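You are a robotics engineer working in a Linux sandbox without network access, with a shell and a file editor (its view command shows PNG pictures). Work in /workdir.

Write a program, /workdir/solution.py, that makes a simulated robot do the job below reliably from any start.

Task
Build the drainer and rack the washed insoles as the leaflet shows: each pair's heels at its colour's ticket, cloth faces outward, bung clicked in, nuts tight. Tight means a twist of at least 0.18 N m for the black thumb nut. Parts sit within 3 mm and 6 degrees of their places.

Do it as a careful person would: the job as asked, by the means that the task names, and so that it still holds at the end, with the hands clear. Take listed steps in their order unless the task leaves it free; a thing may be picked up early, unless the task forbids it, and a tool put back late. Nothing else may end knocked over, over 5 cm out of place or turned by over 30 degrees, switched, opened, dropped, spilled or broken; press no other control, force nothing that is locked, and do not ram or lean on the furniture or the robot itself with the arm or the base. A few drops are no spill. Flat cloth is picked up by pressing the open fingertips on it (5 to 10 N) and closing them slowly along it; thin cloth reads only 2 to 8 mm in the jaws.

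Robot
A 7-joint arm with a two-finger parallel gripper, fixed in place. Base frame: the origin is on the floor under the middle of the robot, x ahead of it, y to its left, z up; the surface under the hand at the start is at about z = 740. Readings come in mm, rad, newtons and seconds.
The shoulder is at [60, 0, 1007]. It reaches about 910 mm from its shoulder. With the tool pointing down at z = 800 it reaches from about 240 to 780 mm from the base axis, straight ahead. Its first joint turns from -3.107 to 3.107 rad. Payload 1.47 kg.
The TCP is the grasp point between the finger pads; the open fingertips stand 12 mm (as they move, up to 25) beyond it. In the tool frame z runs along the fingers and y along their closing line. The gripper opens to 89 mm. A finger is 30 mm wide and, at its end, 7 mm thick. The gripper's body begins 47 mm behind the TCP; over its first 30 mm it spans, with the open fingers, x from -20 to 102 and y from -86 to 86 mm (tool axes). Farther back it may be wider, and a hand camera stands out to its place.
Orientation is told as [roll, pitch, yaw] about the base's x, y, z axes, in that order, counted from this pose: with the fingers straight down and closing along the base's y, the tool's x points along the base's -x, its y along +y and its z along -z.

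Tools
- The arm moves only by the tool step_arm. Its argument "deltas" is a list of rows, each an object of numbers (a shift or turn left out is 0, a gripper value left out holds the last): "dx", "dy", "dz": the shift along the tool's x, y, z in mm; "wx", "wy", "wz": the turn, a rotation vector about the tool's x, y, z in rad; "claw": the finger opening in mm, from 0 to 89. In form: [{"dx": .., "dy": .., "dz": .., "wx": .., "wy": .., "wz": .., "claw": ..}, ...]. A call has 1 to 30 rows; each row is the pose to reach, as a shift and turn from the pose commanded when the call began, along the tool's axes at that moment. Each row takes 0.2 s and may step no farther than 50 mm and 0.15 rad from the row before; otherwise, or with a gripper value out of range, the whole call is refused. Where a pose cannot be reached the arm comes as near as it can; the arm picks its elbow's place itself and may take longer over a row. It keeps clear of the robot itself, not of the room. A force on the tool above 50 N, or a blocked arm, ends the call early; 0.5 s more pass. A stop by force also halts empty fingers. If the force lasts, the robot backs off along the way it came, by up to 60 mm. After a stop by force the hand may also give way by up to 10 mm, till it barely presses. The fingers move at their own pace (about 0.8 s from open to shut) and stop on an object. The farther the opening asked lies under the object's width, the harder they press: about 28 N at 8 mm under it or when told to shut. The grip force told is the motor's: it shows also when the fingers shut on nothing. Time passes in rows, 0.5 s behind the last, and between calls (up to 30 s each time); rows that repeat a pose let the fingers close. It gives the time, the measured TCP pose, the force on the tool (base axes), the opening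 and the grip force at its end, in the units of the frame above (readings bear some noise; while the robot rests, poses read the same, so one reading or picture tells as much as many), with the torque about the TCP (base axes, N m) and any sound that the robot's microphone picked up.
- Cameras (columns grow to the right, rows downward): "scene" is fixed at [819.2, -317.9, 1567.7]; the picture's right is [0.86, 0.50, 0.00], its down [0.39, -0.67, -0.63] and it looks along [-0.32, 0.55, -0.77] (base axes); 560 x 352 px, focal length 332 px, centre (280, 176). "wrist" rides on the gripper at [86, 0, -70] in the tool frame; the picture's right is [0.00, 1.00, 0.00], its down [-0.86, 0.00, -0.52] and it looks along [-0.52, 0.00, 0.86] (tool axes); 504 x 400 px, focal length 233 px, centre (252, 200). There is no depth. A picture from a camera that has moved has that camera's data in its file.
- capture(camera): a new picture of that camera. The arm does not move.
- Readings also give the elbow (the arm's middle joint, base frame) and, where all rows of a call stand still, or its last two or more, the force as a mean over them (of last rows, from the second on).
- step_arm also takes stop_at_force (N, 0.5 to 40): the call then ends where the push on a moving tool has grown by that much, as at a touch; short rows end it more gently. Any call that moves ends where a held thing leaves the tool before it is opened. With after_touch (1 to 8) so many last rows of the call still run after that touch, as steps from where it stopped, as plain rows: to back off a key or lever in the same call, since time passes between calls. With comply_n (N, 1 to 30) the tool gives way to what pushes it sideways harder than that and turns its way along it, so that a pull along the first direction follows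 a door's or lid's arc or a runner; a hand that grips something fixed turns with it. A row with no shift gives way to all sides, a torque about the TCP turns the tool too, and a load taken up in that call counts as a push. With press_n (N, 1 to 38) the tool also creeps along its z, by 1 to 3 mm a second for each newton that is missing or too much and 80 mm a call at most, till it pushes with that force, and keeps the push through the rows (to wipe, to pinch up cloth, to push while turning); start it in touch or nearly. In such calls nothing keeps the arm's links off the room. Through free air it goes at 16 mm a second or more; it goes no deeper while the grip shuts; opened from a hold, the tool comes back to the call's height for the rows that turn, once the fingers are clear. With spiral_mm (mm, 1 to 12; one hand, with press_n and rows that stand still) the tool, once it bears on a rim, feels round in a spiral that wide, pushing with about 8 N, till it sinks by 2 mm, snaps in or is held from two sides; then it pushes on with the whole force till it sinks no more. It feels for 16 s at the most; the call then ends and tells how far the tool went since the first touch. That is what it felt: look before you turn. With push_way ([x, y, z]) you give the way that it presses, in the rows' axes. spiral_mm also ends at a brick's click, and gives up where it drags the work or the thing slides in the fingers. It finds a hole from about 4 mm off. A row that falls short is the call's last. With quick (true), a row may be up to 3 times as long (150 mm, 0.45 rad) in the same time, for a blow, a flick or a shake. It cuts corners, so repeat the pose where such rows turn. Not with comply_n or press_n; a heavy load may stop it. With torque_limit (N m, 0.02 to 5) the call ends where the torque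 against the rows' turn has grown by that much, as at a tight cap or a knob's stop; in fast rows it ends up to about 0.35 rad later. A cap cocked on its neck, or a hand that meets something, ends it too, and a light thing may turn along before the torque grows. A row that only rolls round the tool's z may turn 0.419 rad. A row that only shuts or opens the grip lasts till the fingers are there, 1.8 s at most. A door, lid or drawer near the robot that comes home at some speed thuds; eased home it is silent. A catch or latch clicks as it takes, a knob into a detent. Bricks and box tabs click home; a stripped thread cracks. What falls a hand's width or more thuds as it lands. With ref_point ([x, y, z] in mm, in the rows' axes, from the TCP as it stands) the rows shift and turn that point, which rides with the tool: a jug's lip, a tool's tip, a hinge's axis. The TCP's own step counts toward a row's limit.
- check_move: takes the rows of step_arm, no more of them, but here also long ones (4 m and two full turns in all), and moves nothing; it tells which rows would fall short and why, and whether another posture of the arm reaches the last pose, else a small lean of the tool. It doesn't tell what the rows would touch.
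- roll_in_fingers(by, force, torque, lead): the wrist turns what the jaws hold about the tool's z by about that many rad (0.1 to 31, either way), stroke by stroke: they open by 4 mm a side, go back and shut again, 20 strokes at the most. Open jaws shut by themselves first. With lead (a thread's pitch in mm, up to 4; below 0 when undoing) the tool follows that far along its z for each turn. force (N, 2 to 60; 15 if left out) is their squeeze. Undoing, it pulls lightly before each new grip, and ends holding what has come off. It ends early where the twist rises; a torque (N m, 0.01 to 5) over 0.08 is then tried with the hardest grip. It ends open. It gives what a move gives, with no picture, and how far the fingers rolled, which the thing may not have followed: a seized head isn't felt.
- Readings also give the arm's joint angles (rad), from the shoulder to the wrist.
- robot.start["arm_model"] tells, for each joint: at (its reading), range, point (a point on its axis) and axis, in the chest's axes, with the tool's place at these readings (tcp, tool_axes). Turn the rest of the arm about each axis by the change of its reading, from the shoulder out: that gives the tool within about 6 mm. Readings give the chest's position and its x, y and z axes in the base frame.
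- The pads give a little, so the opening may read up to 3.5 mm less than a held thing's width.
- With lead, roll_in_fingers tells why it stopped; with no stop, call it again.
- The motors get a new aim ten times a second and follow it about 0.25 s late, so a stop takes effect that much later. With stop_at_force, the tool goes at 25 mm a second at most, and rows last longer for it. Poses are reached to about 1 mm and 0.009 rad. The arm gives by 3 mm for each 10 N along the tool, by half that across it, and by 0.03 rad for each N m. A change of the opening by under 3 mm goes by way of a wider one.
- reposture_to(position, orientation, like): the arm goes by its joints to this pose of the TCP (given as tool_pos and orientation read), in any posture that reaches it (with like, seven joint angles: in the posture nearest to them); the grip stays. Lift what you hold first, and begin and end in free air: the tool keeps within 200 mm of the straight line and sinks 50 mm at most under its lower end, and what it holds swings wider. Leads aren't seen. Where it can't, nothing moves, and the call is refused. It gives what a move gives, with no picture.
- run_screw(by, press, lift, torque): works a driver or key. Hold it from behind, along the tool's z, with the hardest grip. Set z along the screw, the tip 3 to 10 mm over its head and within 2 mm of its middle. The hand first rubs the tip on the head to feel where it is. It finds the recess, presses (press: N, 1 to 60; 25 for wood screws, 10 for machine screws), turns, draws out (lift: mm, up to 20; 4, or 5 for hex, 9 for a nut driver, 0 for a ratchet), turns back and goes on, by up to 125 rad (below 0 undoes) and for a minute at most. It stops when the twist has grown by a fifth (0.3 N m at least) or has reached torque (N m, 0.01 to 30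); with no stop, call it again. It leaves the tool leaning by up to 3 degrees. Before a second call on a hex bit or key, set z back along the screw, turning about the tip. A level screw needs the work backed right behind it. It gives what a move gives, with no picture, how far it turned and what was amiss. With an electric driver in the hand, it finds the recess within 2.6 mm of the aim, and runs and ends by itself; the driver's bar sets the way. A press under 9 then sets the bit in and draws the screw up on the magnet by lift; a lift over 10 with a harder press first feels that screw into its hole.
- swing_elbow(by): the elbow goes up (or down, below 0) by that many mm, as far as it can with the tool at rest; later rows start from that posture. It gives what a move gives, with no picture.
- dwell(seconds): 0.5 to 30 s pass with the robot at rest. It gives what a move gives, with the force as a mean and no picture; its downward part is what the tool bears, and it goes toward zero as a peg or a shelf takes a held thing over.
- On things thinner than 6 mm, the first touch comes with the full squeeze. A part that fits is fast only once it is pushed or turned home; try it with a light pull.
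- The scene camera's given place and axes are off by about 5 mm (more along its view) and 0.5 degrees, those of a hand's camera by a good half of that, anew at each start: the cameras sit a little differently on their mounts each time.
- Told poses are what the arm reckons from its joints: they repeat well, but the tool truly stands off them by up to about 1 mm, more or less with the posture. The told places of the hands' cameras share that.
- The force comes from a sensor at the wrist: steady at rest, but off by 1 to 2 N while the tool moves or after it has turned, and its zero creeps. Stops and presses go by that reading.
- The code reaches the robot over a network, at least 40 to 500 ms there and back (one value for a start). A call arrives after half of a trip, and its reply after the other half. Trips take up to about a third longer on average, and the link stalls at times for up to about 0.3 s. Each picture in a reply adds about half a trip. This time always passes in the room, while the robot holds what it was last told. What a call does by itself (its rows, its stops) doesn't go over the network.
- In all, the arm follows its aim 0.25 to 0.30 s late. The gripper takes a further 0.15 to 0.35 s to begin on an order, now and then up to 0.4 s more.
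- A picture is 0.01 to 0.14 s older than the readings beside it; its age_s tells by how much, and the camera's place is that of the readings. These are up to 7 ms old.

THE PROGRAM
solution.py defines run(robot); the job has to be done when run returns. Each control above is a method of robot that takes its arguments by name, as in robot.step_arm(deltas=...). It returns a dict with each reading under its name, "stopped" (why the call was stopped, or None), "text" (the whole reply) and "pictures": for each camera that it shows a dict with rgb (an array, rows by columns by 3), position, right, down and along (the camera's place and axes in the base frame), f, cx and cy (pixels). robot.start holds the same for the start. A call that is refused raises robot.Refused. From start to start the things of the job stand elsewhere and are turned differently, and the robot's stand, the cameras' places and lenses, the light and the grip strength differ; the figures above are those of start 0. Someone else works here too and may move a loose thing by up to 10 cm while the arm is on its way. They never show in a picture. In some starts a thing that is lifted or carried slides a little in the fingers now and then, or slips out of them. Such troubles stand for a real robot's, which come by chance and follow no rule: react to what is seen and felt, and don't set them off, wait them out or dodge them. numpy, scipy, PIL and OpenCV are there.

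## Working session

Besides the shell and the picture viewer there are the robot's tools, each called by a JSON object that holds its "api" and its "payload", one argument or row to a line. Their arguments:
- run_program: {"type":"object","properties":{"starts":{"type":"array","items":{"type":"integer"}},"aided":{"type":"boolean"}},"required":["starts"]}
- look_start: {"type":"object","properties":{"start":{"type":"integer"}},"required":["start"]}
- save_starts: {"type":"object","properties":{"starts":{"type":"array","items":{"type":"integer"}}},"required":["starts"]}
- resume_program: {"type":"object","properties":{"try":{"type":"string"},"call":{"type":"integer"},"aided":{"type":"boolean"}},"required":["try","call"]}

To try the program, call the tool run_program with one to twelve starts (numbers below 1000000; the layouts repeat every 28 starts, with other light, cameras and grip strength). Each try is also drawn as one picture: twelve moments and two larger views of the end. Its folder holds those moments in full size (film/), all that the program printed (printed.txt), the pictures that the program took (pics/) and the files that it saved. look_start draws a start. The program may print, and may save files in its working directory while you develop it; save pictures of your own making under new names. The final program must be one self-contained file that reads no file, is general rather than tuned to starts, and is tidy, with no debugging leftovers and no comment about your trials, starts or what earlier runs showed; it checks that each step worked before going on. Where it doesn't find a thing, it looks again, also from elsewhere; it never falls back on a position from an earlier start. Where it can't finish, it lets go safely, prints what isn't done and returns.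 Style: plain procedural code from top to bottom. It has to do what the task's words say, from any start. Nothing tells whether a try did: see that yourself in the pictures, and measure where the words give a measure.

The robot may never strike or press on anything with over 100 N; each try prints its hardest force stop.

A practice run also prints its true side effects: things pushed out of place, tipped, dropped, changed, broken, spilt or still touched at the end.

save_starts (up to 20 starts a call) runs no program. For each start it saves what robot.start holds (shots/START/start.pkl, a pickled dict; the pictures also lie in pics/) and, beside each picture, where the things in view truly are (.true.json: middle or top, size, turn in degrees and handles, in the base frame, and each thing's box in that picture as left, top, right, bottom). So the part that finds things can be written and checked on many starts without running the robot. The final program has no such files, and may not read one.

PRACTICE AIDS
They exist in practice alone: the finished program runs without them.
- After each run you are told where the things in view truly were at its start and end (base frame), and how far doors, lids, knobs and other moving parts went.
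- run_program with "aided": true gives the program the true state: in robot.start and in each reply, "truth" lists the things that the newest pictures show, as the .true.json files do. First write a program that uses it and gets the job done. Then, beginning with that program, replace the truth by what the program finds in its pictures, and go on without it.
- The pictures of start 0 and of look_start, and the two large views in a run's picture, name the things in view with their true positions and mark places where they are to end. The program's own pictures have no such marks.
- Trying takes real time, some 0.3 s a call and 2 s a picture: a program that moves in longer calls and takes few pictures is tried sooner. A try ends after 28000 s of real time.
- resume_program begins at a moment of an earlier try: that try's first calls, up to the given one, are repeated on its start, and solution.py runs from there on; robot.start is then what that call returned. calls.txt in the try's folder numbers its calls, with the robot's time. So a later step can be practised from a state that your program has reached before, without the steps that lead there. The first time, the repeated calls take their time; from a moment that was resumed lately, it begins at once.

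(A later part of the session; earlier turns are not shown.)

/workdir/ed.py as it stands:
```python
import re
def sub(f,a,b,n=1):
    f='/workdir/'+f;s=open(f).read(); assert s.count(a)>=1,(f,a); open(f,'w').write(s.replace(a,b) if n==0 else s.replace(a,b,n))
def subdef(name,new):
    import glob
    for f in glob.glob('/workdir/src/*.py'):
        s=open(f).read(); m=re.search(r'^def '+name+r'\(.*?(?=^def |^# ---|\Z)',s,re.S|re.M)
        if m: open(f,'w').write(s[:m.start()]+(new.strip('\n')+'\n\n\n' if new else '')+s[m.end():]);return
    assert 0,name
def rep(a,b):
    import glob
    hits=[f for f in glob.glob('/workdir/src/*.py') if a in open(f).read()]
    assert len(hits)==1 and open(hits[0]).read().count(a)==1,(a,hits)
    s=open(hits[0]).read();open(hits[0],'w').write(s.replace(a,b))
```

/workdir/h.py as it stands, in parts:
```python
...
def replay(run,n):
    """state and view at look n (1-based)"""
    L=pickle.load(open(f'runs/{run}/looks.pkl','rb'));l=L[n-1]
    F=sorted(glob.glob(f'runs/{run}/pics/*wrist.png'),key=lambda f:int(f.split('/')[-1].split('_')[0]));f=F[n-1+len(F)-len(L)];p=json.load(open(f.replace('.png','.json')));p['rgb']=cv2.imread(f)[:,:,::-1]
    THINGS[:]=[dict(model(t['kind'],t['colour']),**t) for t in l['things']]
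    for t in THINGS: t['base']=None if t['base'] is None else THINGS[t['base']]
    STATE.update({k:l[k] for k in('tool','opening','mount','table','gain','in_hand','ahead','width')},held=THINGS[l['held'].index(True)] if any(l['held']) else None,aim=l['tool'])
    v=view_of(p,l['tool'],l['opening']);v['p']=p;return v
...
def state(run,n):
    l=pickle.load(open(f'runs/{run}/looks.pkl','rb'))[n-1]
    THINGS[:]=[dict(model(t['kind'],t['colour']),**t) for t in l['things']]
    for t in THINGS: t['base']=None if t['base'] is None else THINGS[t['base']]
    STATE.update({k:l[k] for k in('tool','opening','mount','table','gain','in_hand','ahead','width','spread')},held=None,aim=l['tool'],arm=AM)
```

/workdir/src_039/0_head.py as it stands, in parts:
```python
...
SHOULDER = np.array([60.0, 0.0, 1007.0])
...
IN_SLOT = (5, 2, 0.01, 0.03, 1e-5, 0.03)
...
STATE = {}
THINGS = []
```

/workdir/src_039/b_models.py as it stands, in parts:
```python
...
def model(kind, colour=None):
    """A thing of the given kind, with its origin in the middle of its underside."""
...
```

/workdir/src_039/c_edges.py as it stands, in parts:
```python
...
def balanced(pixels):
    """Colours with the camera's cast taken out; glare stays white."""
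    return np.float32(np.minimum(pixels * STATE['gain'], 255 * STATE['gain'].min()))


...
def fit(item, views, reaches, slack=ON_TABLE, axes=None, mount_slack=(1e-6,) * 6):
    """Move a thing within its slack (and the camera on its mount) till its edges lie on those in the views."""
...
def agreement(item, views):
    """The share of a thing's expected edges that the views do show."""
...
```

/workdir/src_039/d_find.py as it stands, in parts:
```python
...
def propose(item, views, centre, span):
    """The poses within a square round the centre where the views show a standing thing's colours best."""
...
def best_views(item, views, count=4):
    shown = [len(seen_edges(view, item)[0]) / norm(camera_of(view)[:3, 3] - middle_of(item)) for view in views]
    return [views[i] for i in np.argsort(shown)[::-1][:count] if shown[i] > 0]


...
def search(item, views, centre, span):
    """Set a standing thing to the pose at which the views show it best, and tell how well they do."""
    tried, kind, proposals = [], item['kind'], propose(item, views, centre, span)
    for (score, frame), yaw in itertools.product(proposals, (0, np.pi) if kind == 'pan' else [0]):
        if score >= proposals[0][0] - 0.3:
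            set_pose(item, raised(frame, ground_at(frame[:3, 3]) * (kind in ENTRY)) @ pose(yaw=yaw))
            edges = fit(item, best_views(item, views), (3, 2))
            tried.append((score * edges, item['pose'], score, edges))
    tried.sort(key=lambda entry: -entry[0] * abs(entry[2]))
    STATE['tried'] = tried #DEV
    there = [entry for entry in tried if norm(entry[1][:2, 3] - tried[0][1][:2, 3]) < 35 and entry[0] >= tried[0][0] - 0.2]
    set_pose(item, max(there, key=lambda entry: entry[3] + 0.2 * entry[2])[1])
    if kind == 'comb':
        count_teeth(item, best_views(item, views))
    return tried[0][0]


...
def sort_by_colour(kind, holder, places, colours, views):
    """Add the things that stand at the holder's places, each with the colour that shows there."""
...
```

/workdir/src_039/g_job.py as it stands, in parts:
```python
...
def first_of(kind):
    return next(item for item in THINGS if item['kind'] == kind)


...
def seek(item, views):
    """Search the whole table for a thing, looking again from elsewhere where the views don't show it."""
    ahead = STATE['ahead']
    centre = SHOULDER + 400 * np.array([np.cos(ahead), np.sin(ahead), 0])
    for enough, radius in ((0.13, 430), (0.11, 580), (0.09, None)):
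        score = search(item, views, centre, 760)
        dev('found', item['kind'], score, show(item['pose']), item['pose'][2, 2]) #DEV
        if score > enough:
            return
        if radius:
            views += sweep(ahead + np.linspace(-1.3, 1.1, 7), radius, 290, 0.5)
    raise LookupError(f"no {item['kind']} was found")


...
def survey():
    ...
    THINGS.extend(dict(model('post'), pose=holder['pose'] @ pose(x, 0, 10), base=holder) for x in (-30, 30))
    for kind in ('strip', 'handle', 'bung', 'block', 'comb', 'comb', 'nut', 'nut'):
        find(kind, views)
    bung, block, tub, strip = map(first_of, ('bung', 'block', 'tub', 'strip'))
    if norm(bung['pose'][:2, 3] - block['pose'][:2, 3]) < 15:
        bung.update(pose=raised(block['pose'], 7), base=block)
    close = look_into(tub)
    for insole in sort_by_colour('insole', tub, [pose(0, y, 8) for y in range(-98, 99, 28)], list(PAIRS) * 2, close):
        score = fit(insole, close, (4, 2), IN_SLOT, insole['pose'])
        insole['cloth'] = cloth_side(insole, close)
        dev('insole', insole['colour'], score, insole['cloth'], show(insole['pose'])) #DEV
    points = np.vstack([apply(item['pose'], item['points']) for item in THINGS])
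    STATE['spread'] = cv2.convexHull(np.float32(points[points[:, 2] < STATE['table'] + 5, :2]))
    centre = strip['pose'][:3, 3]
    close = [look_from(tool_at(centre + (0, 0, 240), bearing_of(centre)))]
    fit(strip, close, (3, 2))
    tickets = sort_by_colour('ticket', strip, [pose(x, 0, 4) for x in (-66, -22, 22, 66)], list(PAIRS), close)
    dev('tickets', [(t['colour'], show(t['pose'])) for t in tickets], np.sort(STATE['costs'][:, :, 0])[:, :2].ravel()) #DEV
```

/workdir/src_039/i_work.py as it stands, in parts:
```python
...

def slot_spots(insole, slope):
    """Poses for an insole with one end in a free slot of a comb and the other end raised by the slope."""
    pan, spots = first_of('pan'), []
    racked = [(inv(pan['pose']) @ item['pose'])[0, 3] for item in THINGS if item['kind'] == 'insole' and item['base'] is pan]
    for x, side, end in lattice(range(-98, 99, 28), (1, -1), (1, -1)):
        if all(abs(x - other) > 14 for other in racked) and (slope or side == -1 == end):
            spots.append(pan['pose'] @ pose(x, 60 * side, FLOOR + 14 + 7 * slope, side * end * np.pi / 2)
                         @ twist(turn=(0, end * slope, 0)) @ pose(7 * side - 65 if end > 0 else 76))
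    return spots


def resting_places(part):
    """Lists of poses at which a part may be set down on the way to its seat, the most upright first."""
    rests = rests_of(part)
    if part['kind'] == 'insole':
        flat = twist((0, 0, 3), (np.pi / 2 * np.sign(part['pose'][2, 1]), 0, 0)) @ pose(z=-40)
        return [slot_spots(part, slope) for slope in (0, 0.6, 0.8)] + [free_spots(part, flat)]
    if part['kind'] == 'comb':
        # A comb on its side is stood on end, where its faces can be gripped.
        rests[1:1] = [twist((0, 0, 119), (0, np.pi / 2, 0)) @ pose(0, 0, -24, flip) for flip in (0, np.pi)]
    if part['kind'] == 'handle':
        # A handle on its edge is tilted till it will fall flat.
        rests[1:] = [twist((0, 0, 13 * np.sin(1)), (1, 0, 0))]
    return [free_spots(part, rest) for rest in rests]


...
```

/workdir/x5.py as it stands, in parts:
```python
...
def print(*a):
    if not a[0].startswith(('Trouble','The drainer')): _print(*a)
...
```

View /workdir/v/a.png

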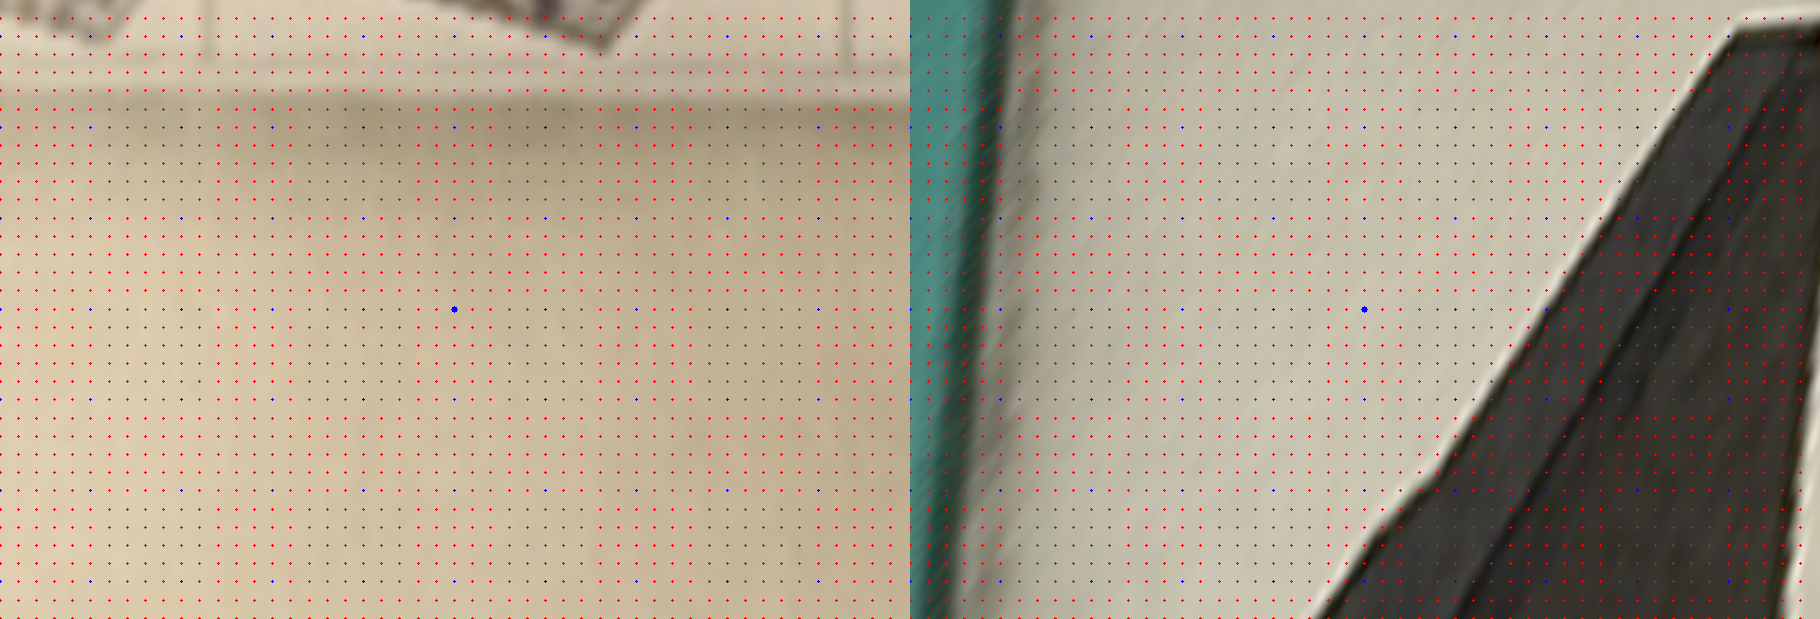

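```bash
cd /workdir && sed -i 's/L\[25\]/L[60]/g' t65.py && python t65.py; for f in runs/03[79]_*/log.txt; do echo -n "${f:14:3} "; grep " found " $f | awk '{printf "%s %s  ",substr($5,1,4),$6}'; echo; done
```

```text
[267, 300, 300, 301, 301, 302, 302, 303, 303, 303, 303, 305, 306, 307, 308, 308, 308, 308, 309, 309, 311, 314, 425, 484]
202 pan 0.65  leaf 0.22  tub 0.49  stan 0.56  stri 0.46  hand 0.40  bung 0.65  bloc 0.47  comb 0.46  comb 0.41  nut 0.69  nut 0.61  
215 pan 0.51  leaf 0.26  tub 0.45  stan 0.46  stri 0.35  hand 0.23  bung 0.43  bloc 0.34  comb 0.53  comb 0.44  nut 0.52  nut 0.49  
217 pan 0.86  leaf 0.28  tub 0.33  stan 0.57  stri 0.41  hand 0.51  bung 0.63  bloc 0.45  comb 0.72  comb 0.65  nut 0.69  nut 0.69  
220 pan 0.77  leaf 0.15  tub 0.61  stan 0.52  stri 0.32  hand 0.41  bung 0.60  bloc 0.41  comb 0.74  comb 0.66  nut 0.67  nut 0.63  
228 pan 0.38  leaf 0.34  tub 0.40  stan 0.58  stri 0.34  hand 0.37  bung 0.58  bloc 0.41  comb 0.62  comb 0.56  nut 0.65  nut 0.59  
259 pan 0.58  leaf 0.10  leaf 0.10  leaf 0.21  tub 0.44  stan 0.40  stri 0.35  hand 0.29  bung 0.52  bloc 0.36  comb 0.67  comb 0.59  nut 0.56  nut 0.53  
260 pan 0.72  leaf 0.35  tub 0.28  stan 0.54  stri 0.39  hand 0.42  bung 0.62  bloc 0.44  comb 0.64  comb 0.54  nut 0.67  nut 0.67  
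271 pan 0.69  leaf 0.49  tub 0.60  stan 0.56  stri 0.28  hand 0.35  bung 0.49  bloc 0.43  comb 0.59  comb 0.52  nut 0.65  nut 0.63  
291 pan 0.58  leaf 0.23  tub 0.45  stan 0.47  stri 0.30  hand 0.26  bung 0.49  bloc 0.35  comb 0.49  comb 0.36  nut 0.51  nut 0.45  
294 pan 0.64  leaf 0.21  tub 0.38  stan 0.63  stri 0.11  stri 0.35  hand 0.33  bung 0.60  bloc 0.41  comb 0.62  comb 0.47  nut 0.58  nut 0.53  
313 pan 0.43  leaf 0.19  tub 0.56  stan 0.55  stri 0.36  hand 0.32  bung 0.55  bloc 0.38  comb 0.65  comb 0.58  nut 0.63  nut 0.62  
318 pan 0.94  leaf 0.25  tub 0.52  stan 0.56  stri 0.43  hand 0.39  bung 0.44  bloc 0.44  comb 0.80  comb 0.69  nut 0.70  nut 0.68  
401 pan 0.71  leaf 0.22  tub 0.50  stan 0.62  stri 0.41  hand 0.37  bung 0.64  bloc 0.43  comb 0.79  comb 0.63  nut 0.69  nut 0.66  
402 pan 0.51  leaf 0.28  tub 0.50  stan 0.54  stri 0.41  hand 0.37  bung 0.38  bloc 0.41  comb 0.81  comb 0.63  nut 0.67  nut 0.66  
404 pan 0.61  leaf 0.16  tub 0.40  stan 0.43  stri 0.33  hand 0.18  bung 0.52  bloc 0.34  comb 0.66  comb 0.58  nut 0.56  nut 0.56  
405 pan 0.70  leaf 0.30  tub 0.55  stan 0.48  stri 0.36  hand 0.39  bung 0.51  bloc 0.46  comb 0.60  comb 0.56  nut 0.64  nut 0.62  
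407 pan 0.70  leaf 0.32  tub 0.56  stan 0.58  stri 0.39  hand 0.40  bung 0.62  bloc 0.40  comb 0.50  comb 0.47  nut 0.64  nut 0.58  
408 pan 0.77  leaf 0.19  tub 0.47  stan 0.48  stri 0.38  hand 0.28  bung 0.54  bloc 0.41  comb 0.65  comb 0.50  nut 0.64  nut 0.61  
409 pan 0.63  leaf 0.19  tub 0.51  stan 0.50  stri 0.29  hand 0.31  bung 0.10  bung 0.58  bloc 0.41  comb 0.62  comb 0.46  nut 0.64  nut 0.61  
410 pan 0.80  leaf 0.50  tub 0.56  stan 0.57  stri 0.33  hand 0.29  bung 0.59  bloc 0.38  comb 0.66  comb 0.57  nut 0.64  nut 0.64  
412 pan 0.66  leaf 0.25  tub 0.49  stan 0.48  stri 0.41  hand 0.34  bung 0.47  bloc 0.43  comb 0.62  comb 0.53  nut 0.65  nut 0.59  
414 pan 0.89  leaf 0.29  tub 0.42  stan 0.58  stri 0.40  hand 0.40  bung 0.58  bloc 0.48  comb 0.75  comb 0.60  nut 0.70  nut 0.69  
415 pan 0.58  leaf 0.18  tub 0.56  stan 0.61  stri 0.36  hand 0.32  bung 0.59  bloc 0.40  comb 0.74  comb 0.62  nut 0.66  nut 0.63  
417 pan 0.70  leaf 0.39  tub 0.52  stan 0.55  stri 0.34  hand 0.44  bung 0.59  bloc 0.43  comb 0.60  comb 0.58  nut 0.74  nut 0.71  
```

View /workdir/v/a.png

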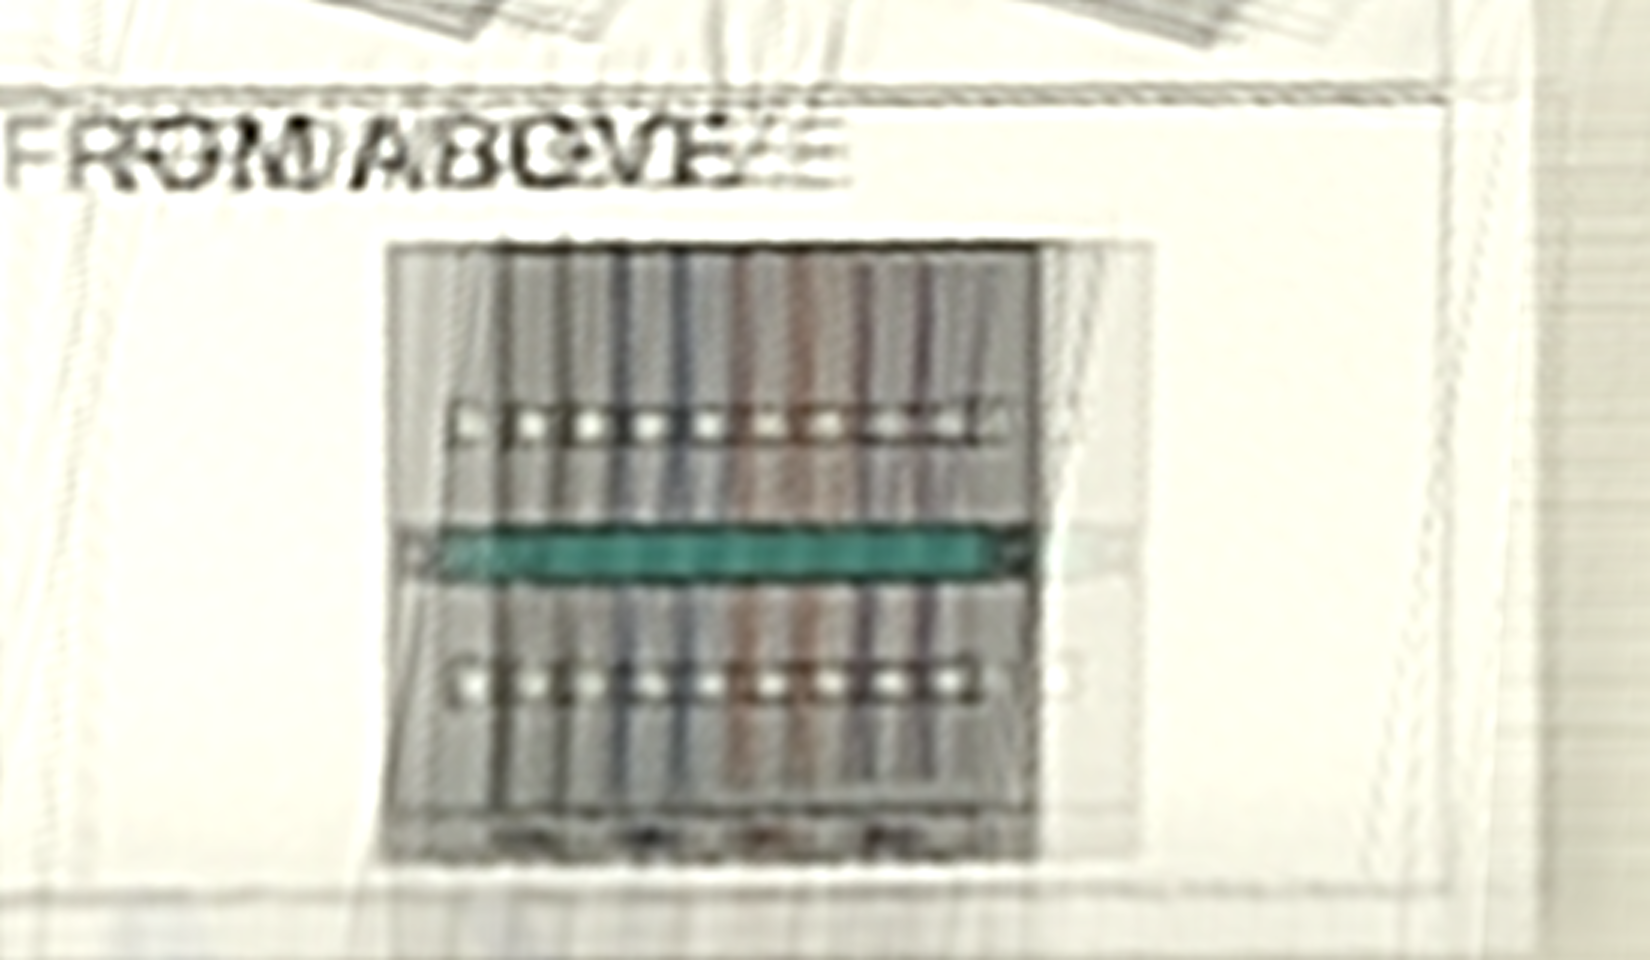

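```bash
cd /workdir && cat > t66.py <<'EOF'
exec(open('h.py').read())
runs=[os.path.basename(r) for r in sorted(glob.glob('runs/03[79]_*'))][int(sys.argv[1])::2]
for run in runs:
    state(run,60);true=first_of('leaflet')['pose']
    V=[replay(run,n) for n in range(1,9)];state(run,60)
    for v in V: v['soft']=cv2.GaussianBlur(balanced(v['p']['rgb']),(0,0),.6)
    THINGS[:]=THINGS[:1];it=model('leaflet');a=STATE['ahead'];out=[]
    P=propose(it,V,SHOULDER+400*np.array([np.cos(a),np.sin(a),0]),760)
    for reaches in((3,2),(9,6,3,2)):
        R=[]
        for s,f in P:
            it['pose']=f;e=fit(it,best_views(it,V),reaches);R.append((s*s*e,s,e,norm((it['pose']-true)[:2,3])))
        R.sort(reverse=True);t=[r for r in R if r[3]<40];f=[r for r in R if r[3]>=40]
        out.append(' '.join('(%.2f %.2f %3.0f)'%x[0][1:] if x else '-' for x in(t,f)))
    print(run[9:],' | '.join(out),flush=True)
EOF
export OMP_NUM_THREADS=1; (timeout 550 python t66.py 0 > a.txt 2>&1 &) ; timeout 550 python t66.py 1 > b.txt 2>&1; sleep 8; cat a.txt b.txt | sort | cut -c1-200
```

```text
202 (0.80 0.27   8) (0.53 0.16 153) | (0.80 0.28   9) (0.53 0.16 155)
215 (0.83 0.32   0) (0.53 0.14 158) | (0.83 0.29   9) (0.53 0.31 163)
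217 (0.90 0.31   0) (0.53 0.34 158) | (0.90 0.40   1) (0.53 0.31 169)
220 (0.77 0.19   0) (0.50 0.22  94) | (0.77 0.28   6) (0.50 0.37 184)
228 (0.88 0.38   0) (0.57 0.16 160) | (0.88 0.55   6) (0.57 0.27 167)
259 (0.85 0.12   1) (0.58 0.11 156) | (0.85 0.24   8) (0.58 0.24 167)
260 (0.89 0.39   5) (0.60 0.22 151) | (0.89 0.34   4) (0.60 0.37 157)
271 (0.87 0.56   0) (0.57 0.18 163) | (0.87 0.58  12) (0.57 0.33 168)
291 (0.86 0.27   6) (0.60 0.14 150) | (0.86 0.24   9) (0.60 0.28 155)
294 (0.85 0.25   6) (0.57 0.18 156) | (0.85 0.48   4) (0.57 0.19 161)
313 (0.94 0.20   8) (0.66 0.17  99) | (0.94 0.31   7) (0.62 0.19 154)
318 (0.87 0.29   0) (0.59 0.26 165) | (0.87 0.44   9) (0.59 0.38 168)
401 (0.84 0.27   0) (0.53 0.18 152) | (0.84 0.44   4) (0.53 0.20 152)
402 (0.86 0.32   0) (0.59 0.36 162) | (0.86 0.40  12) (0.59 0.35 167)
404 (0.90 0.17   0) (0.60 0.13 159) | (0.90 0.18   6) (0.45 0.30 160)
405 (0.88 0.34   0) (0.61 0.15 160) | (0.88 0.31   8) (0.61 0.16 164)
407 (0.80 0.40   3) (0.51 0.19 158) | (0.80 0.40   3) (0.51 0.38 169)
408 (0.89 0.21   0) (0.66 0.16  95) | (0.89 0.33   2) (0.66 0.17  93)
409 (0.80 0.24   0) (0.55 0.14 161) | (0.80 0.29  13) (0.55 0.37 177)
410 (0.85 0.59   0) (0.54 0.17 165) | (0.85 0.65  12) (0.51 0.19  96)
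412 (0.86 0.29  18) (0.53 0.21 168) | (0.86 0.33  18) (0.47 0.27 129)
414 (0.91 0.32   0) (0.61 0.16 168) | (0.91 0.39   6) (0.61 0.19 178)
415 (0.85 0.21   6) (0.58 0.13 109) | (0.85 0.33   8) (0.48 0.22 174)
417 (0.84 0.46   0) (0.51 0.26 137) | (0.84 0.57   1) (0.57 0.27 159)
```

```bash
cd /workdir && cat > e.py <<'EOF'
from ed import *
rep("""            tried.append((score * edges, item['pose'], score, edges))
    tried.sort(key=lambda entry: -entry[0] * abs(entry[2]))""","""            # The leaflet's edges hardly show, so its print alone counts.
            tried.append((score - 0.5 if kind == 'leaflet' else score * edges, item['pose'], score, edges))
    tried.sort(key=lambda entry: -entry[0])""")
rep("((0.13, 430), (0.11, 580), (0.09, None))","((0.22, 430), (0.17, 580), (0.1, None))")
rep("""        score = fit(insole, close, (4, 2), IN_SLOT, insole['pose'])""","""        fit(insole, close, (4, 2), IN_SLOT, insole['pose'])""")
rep("insole['colour'], score, insole['cloth']","insole['colour'], agreement(insole, close), insole['cloth']")
rep("    tickets = sort_by_colour('ticket'","    sort_by_colour('ticket'")
rep("for t in tickets]","for t in THINGS[-4:]]")
rep("def slot_spots(insole, slope):","def slot_spots(slope):")
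rep("slot_spots(part, slope)","slot_spots(slope)")
EOF
python e.py; cat t55.py; cat x5.py; grep -h "MOVED" runs/03[79]_*/log.txt | cut -c1-130 | awk '{k=$5; d=sqrt(($9-$13)^2+($10-$14)^2); if (d>4) print k,$6,$7,$8,int(d)}' | tr '\n' ';'
```

```text
exec(open('h.py').read())
S=pickle.load(open('v/S.pkl','rb'))
ks=list(S)[int(sys.argv[1])::2] if len(sys.argv[1])==1 else sys.argv[1].split(',')
for s in ks:
    r=S[s];L=pickle.load(open(f'runs/{r}/looks.pkl','rb'))
    n0=[int(l.split()[1]) for l in open(f'runs/{r}/log.txt') if 'calibrated' in l]
    if not n0 or len(L)<n0[0]+1: continue
    V=[replay(r,n) for n in range(1,n0[0]+1)];nb=[int(l.split()[1]) for l in open(f'runs/{r}/log.txt') if 'found nut' in l][1]
    for v in V[:5]: v['soft']=balanced(v['soft'])
    replay(r,nb+1);T=list(THINGS);del THINGS[1:];ah=STATE['ahead'];c=SHOULDER+400*np.array([np.cos(ah),np.sin(ah),0])
    for t in T[1:]:
        if t['kind']!='post' and (len(sys.argv)<3 or t['kind'] in sys.argv[2]):
            m=model(t['kind']);search(m,V,c,760);tr=STATE['tried']
            near=lambda e:min(norm(e[1][:2,3]-o['pose'][:2,3]) for o in T if o['kind']==t['kind'])<(60 if size_of(t).max()>100 else 25)
            a=max([e for e in tr if near(e)],key=lambda e:e[0],default=(0,0,0,0));b=max([e for e in tr if not near(e)],key=lambda e:e[0],default=(0,0,0,0))
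            print(t['kind'],s,'%.2f ( %.2f %.2f ) false %.2f ( %.2f %.2f ) err %.0f'%(a[0],*a[2:],b[0],*b[2:],min(norm(m['pose'][:2,3]-o['pose'][:2,3]) for o in T if o['kind']==t['kind'])),flush=True)
        THINGS.append(t)

# test of the recoveries: drop parts once on the way
def look():
    note(STATE['robot'].dwell(seconds=0.5));check_grip()
    r=STATE['robot'].capture(camera='wrist');picture=r['pictures']['wrist']
    if STATE['held'] is not None: STATE['held']['pose']=STATE['tool']@STATE['in_hand']
    dev_look();DEV['looks'][-1]['truth']=DEV['truth']=r.get('truth')
    return view_of(picture,STATE['tool'],STATE['opening'])
def dev_carry(path):
    if not DEV.get('drop'): return path
    DEV['drop']=False
    part=STATE['held'];k=int(DEV['rng'].integers(1,max(2,int(len(path)*0.85))))
    STATE["fell"]=DEV["step"]>7;follow(path[:k]);part['pose']=STATE['tool']@STATE['in_hand'];STATE['held']=None
    follow(path[k:k+3],claw=STATE['width']+12)
    dev('DROP',k,len(path),middle_of(part))
    raise RuntimeError('dropped')
_trace=trace
def trace(part):
    v=_trace(part);tr=DEV['truth'];tr=tr if isinstance(tr,list) else sum(tr.values(),[])
    T=[t for t in tr if part['kind'] in t['name'] and (part['colour'] in t['name'] or part['kind'] not in('ticket','insole')) and not(part['kind']=='handle' and 'post' in t['name'])]
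    if T:
        t=min(T,key=lambda t:norm(middle_of(part)-t['centre']));dev(' ERR',np.round(middle_of(part)-t['centre']),int(np.degrees(np.arccos(min(1,part['pose'][2,2])))),t.get('tilt'))
    return v
_install=install
_print=print
def print(*a):
    if not a[0].startswith(('Trouble','The drainer')): _print(*a)
def install(part,seat):
    if 'rng' not in DEV:
        seed=int(abs(STATE['robot'].start['pictures']['wrist']['rgb'].astype(int).sum()));DEV.update(rng=np.random.default_rng(seed),step=-1,mode=seed%len(MODES))
    DEV['step']+=1
    todo=MODES[DEV['mode']]
    if DEV.get('fails',0)>=2 or DEV['step']>=todo['end'] or DEV['step'] in todo.get('skip',()): return True
    DEV['drop']=DEV['step'] in todo['drop']
    try: ok=_install(part,seat)
    except LookupError as e: dev(' GAVE UP',e);ok=False
    if not ok:
        _print('FAILED',part['colour'],part['kind']);dev(' FAILED');clear_hand();DEV['fails']=DEV.get('fails',0)+1
    return True
MODES=[dict(drop=[0,1,2,3,5],skip=[4],end=6),dict(drop=[9,13,15,18],skip=[0,3,4,5,6],end=19),dict(drop=[2,16,17,19],skip=[0,3,4,5,6,18],end=20)]
ATTEMPTS=12
tub 0.10 (0.53 0.32) 44;tub 0.17 (1.01 0.47) 48;leaflet 0.40 (0.66 0.42) 18;leaflet 0.19 (0.36 0.67) 18;
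```

```bash
cd /workdir && cat build.sh && cat lint.py && ./build.sh final && python lint.py; wc -l solution.py
```

```text
#!/bin/bash
cd /workdir
if [ "$1" = final ]; then cat src/*.py | grep -v '#DEV' > solution.py; else cat src/*.py dev.py $1 > solution.py; fi
python -c "import ast;ast.parse(open('solution.py').read())" && wc -l solution.py
import ast,re
s=open('solution.py').read();t=ast.parse(s)
names=[n.id for n in ast.walk(t) if isinstance(n,ast.Name) and isinstance(n.ctx,ast.Load)]
for n in t.body:
    if isinstance(n,ast.FunctionDef):
        if n.name not in names and n.name!='run': print('unused def',n.name)
        st={x.id for x in ast.walk(n) if isinstance(x,ast.Name) and isinstance(x.ctx,ast.Store)}|{a.arg for a in n.args.args}
        ld={x.id for x in ast.walk(n) if isinstance(x,ast.Name) and isinstance(x.ctx,ast.Load)}
        if st-ld-{'_'}: print('unused',n.name,st-ld-{'_'})
    if isinstance(n,ast.Assign):
        for x in ast.walk(n):
            if isinstance(x,ast.Name) and isinstance(x.ctx,ast.Store) and x.id not in names: print('unused const',x.id)
    if isinstance(n,(ast.Import,ast.ImportFrom)):
        for a in n.names:
            if (a.asname or a.name) not in names: print('unused import',a.name)
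L=s.split('\n');print('long',[(i+1,len(l)) for i,l in enumerate(L) if len(l)>120])
print('dev' , [l for l in L if re.search(r'\bdev|show\(',l)], 'triple blank',s.count('\n\n\n\n'))
1943 solution.py
long [(238, 122), (274, 121), (450, 123), (476, 121), (560, 123), (614, 121), (620, 122), (632, 123), (710, 135), (980, 121), (1152, 122), (1156, 127), (1157, 125), (1174, 121), (1230, 123), (1266, 121), (1581, 127), (1594, 123), (1606, 122), (1645, 125), (1705, 124)]
dev [] triple blank 0
1943 solution.py
```

```bash
cd /workdir && cat ed.py; for n in 238 274 450 476 560 614 620 632 710 980 1152 1156 1157 1174 1230 1266 1581 1594 1606 1645 1705; do echo "--$n"; sed -n "$((n-1)),$((n+1))p" solution.py; done
```

```text
import re
def sub(f,a,b,n=1):
    f='/workdir/'+f;s=open(f).read(); assert s.count(a)>=1,(f,a); open(f,'w').write(s.replace(a,b) if n==0 else s.replace(a,b,n))
def subdef(name,new):
    import glob
    for f in glob.glob('/workdir/src/*.py'):
        s=open(f).read(); m=re.search(r'^def '+name+r'\(.*?(?=^def |^# ---|\Z)',s,re.S|re.M)
        if m: open(f,'w').write(s[:m.start()]+(new.strip('\n')+'\n\n\n' if new else '')+s[m.end():]);return
    assert 0,name
def rep(a,b):
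    import glob
    hits=[f for f in glob.glob('/workdir/src/*.py') if a in open(f).read()]
    assert len(hits)==1 and open(hits[0]).read().count(a)==1,(a,hits)
    s=open(hits[0]).read();open(hits[0],'w').write(s.replace(a,b))
--238
    elif kind == 'bung':
        solids = [prism(circle(radius), low, high, colour) for radius, low, high in ((6, 0, 6), (11, 6, 9), (7.5, 9, 20))]
    elif kind == 'nut':
--274
    if kind == 'comb':
        return [('bright', 1.0, lattice(teeth, (-2, 2), [47])), ('bright', -0.6, lattice(teeth[1:] - 14, (-2, 2), [47])),
                ('bright', -0.2, lattice(teeth, (-13, 13), [47])), ('pale', 0.4, lattice(teeth[1:] - 14, [0], [47]))]
--450
    common = alike.sum(1) > 0.4 * alike.sum(1).max()
    warmest = np.argmax(np.where(common, tints[::10, 0] - tints[::10, 2] + 0.04 * alike.mean(1) / alike.mean(1).max(), -9))
    STATE['gain'] = np.float32(COLOURS['table'] / np.exp(np.median(pixels[alike[warmest]], 0)))
--476
    mask = np.ones(view['soft'].shape[:2], np.float32)
    known = [other for other in others_than(item) if other['kind'] not in ('pan', 'block') and other['base'] is not item]
    for other in [view['hand']] + known:
--560
    tried.sort(key=lambda entry: -entry[0])
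    there = [entry for entry in tried if norm(entry[1][:2, 3] - tried[0][1][:2, 3]) < 35 and entry[0] >= tried[0][0] - 0.2]
    set_pose(item, max(there, key=lambda entry: entry[3] + 0.2 * entry[2])[1])
--614
def clues_of(view, part):
    """For each pixel its colour, how far it is like the part and unlike what is known there, and how far off that is."""
    rows, columns = np.indices(view['soft'].shape[:2])[:, ::2, ::2]
--620
    known = np.float32([depth * inside(view, pixels), dim, owner]).reshape(3, *rows.shape)
    depth, dim, owner = (cv2.resize(layer, view['soft'].shape[1::-1], interpolation=cv2.INTER_NEAREST) for layer in known)
    shades, doubt = np.log(cv2.GaussianBlur(view['soft'], (0, 0), 1) + 12), np.zeros_like(depth)
--632
        else:
            usual = np.maximum(likeness_to(view['soft'][area], scene[index]), (owner[area] == index) * (kind == 'leaflet'))
        doubt[area] = np.maximum(doubt[area], usual)
--710
    axes = rng.choice([(1, 0, 0), (1, 0, 0), (1 - ticket, ticket, 0)], count)
    tilts = rng.normal(0, rng.choice((0.03, 0.3 if part['kind'] == 'insole' else 0.12), (count, 1)), (count, 3)) + tips[:, None] * axes
    points = rng.choice(part['points'], count)
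--980
    """Poses from the tool's up to where something that hangs so far below it clears the rods and a comb on end."""
    tops = [STATE['table'] + ROD_TOP] + [item['pose'][2, 3] + 120 for item in others_than(STATE['held']) if on_end(item)]
    rise = max(max(tops) + 40 + hang - tool[2, 3], 0)
--1152
    """More ways to hold a fallen part, from all round; a corner of the pads leaves room to turn it up."""
    # Each spot: cost, the point gripped, the axis of closing, the width, and how far it is from the pads' middle and tip.
    size = PAIRS.get(part['colour'], 0) / 258
--1156
                 insole=[(1, (x * size, 0, z * size), 1, 6, 0, -depth) for depth in (4, 18)
                         for x, z in ((-100, 29), (62, 56), (100, 48))] + [(2, (110 * size, 0, 46 * size), 2, 74 * size, 0, 2)]
                 + [(-x / 100, (x, 0, 29 * size), 2, 58 * size, corner, 1.2) for x in (-25, -55, -85) for corner in (0, 13)],
--1157
                         for x, z in ((-100, 29), (62, 56), (100, 48))] + [(2, (110 * size, 0, 46 * size), 2, 74 * size, 0, 2)]
                 + [(-x / 100, (x, 0, 29 * size), 2, 58 * size, corner, 1.2) for x in (-25, -55, -85) for corner in (0, 13)],
                 nut=[(1.5, (0, 0, z), 0, 27, 4.5, 1) for z in (2.7, 10)]
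--1174
def rough_grips(part):
    """Grips from above across a small part in any direction, to get it out of a tight place; it may turn in the jaws."""
    points, grips = apply(part['pose'], part['points']), []
--1230
            if cost + arrivals[key] < least:
                least, plan = cost + arrivals[key], dict(grip=grip, lean=lean, width=width, opening=opening, target=target)
    return plan
--1266
    tops = [apply(spot, (0, 0, size_of(part)[2])) + (0, 0, 0 if tall else 31) for spot in spots]
    tools = [tool_at(top, np.arctan2(-spot[1, 2], -spot[0, 2]), 1.15 if tall else 0.7) for top, spot in zip(tops, spots)]
    return [spot for spot, tool in zip(spots, tools) if visit_cost(tool, 34, obstacles, 20) < 0.6 + 0.4 * tall]
--1581
def pushes_of(part):
    """Ways to push a part to where it has more room or is nearer, best first: a frame with x against the push, and how far."""
    obstacles, points, centre, pushes = obstacles_for(part), apply(part['pose'], part['points']), middle_of(part), []
--1594
            if inland(goal) > min(inland(centre), 20):
                room = min(gaps(waist, near + (distance, 0, 0))[0], 25) + norm(tall - goal[:2], axis=1).min(initial=85) / 2
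                pushes.append((room - max(norm((goal - SHOULDER)[:2]), 680) / 4 - distance / 20, frame, distance))
--1606
        front = points[np.argmax(points @ (-1, 2 * along, 9))] * (0.7, 0.7, 1)
        tool = tool_at(front if on_top else (0, along * points[:, 1].max(), 2), heading, pitch) @ twist(turn=(lean, 0, 0))
        tool = tool @ pose(*np.sign(np.round(tool[2, :2], 2)) * (15, 9), -fingertip(4))
--1645
    pan, spots = first_of('pan'), []
    racked = [(inv(pan['pose']) @ item['pose'])[0, 3] for item in THINGS if item['kind'] == 'insole' and item['base'] is pan]
    for x, side, end in lattice(range(-98, 99, 28), (1, -1), (1, -1)):
--1705
        swing = (0, 0.9, -0.9, 0.4, -0.4, 1.8, -1.8, 2.7, -2.7)[misses[1] % 9] / (2 * ROD_X)
        tool = target @ pose(x - ROD_X, y, height, swing) @ twist(turn=(0, -0.035, 0)) @ pose(ROD_X) @ inv(STATE['in_hand'])
        if unloaded is None:
```

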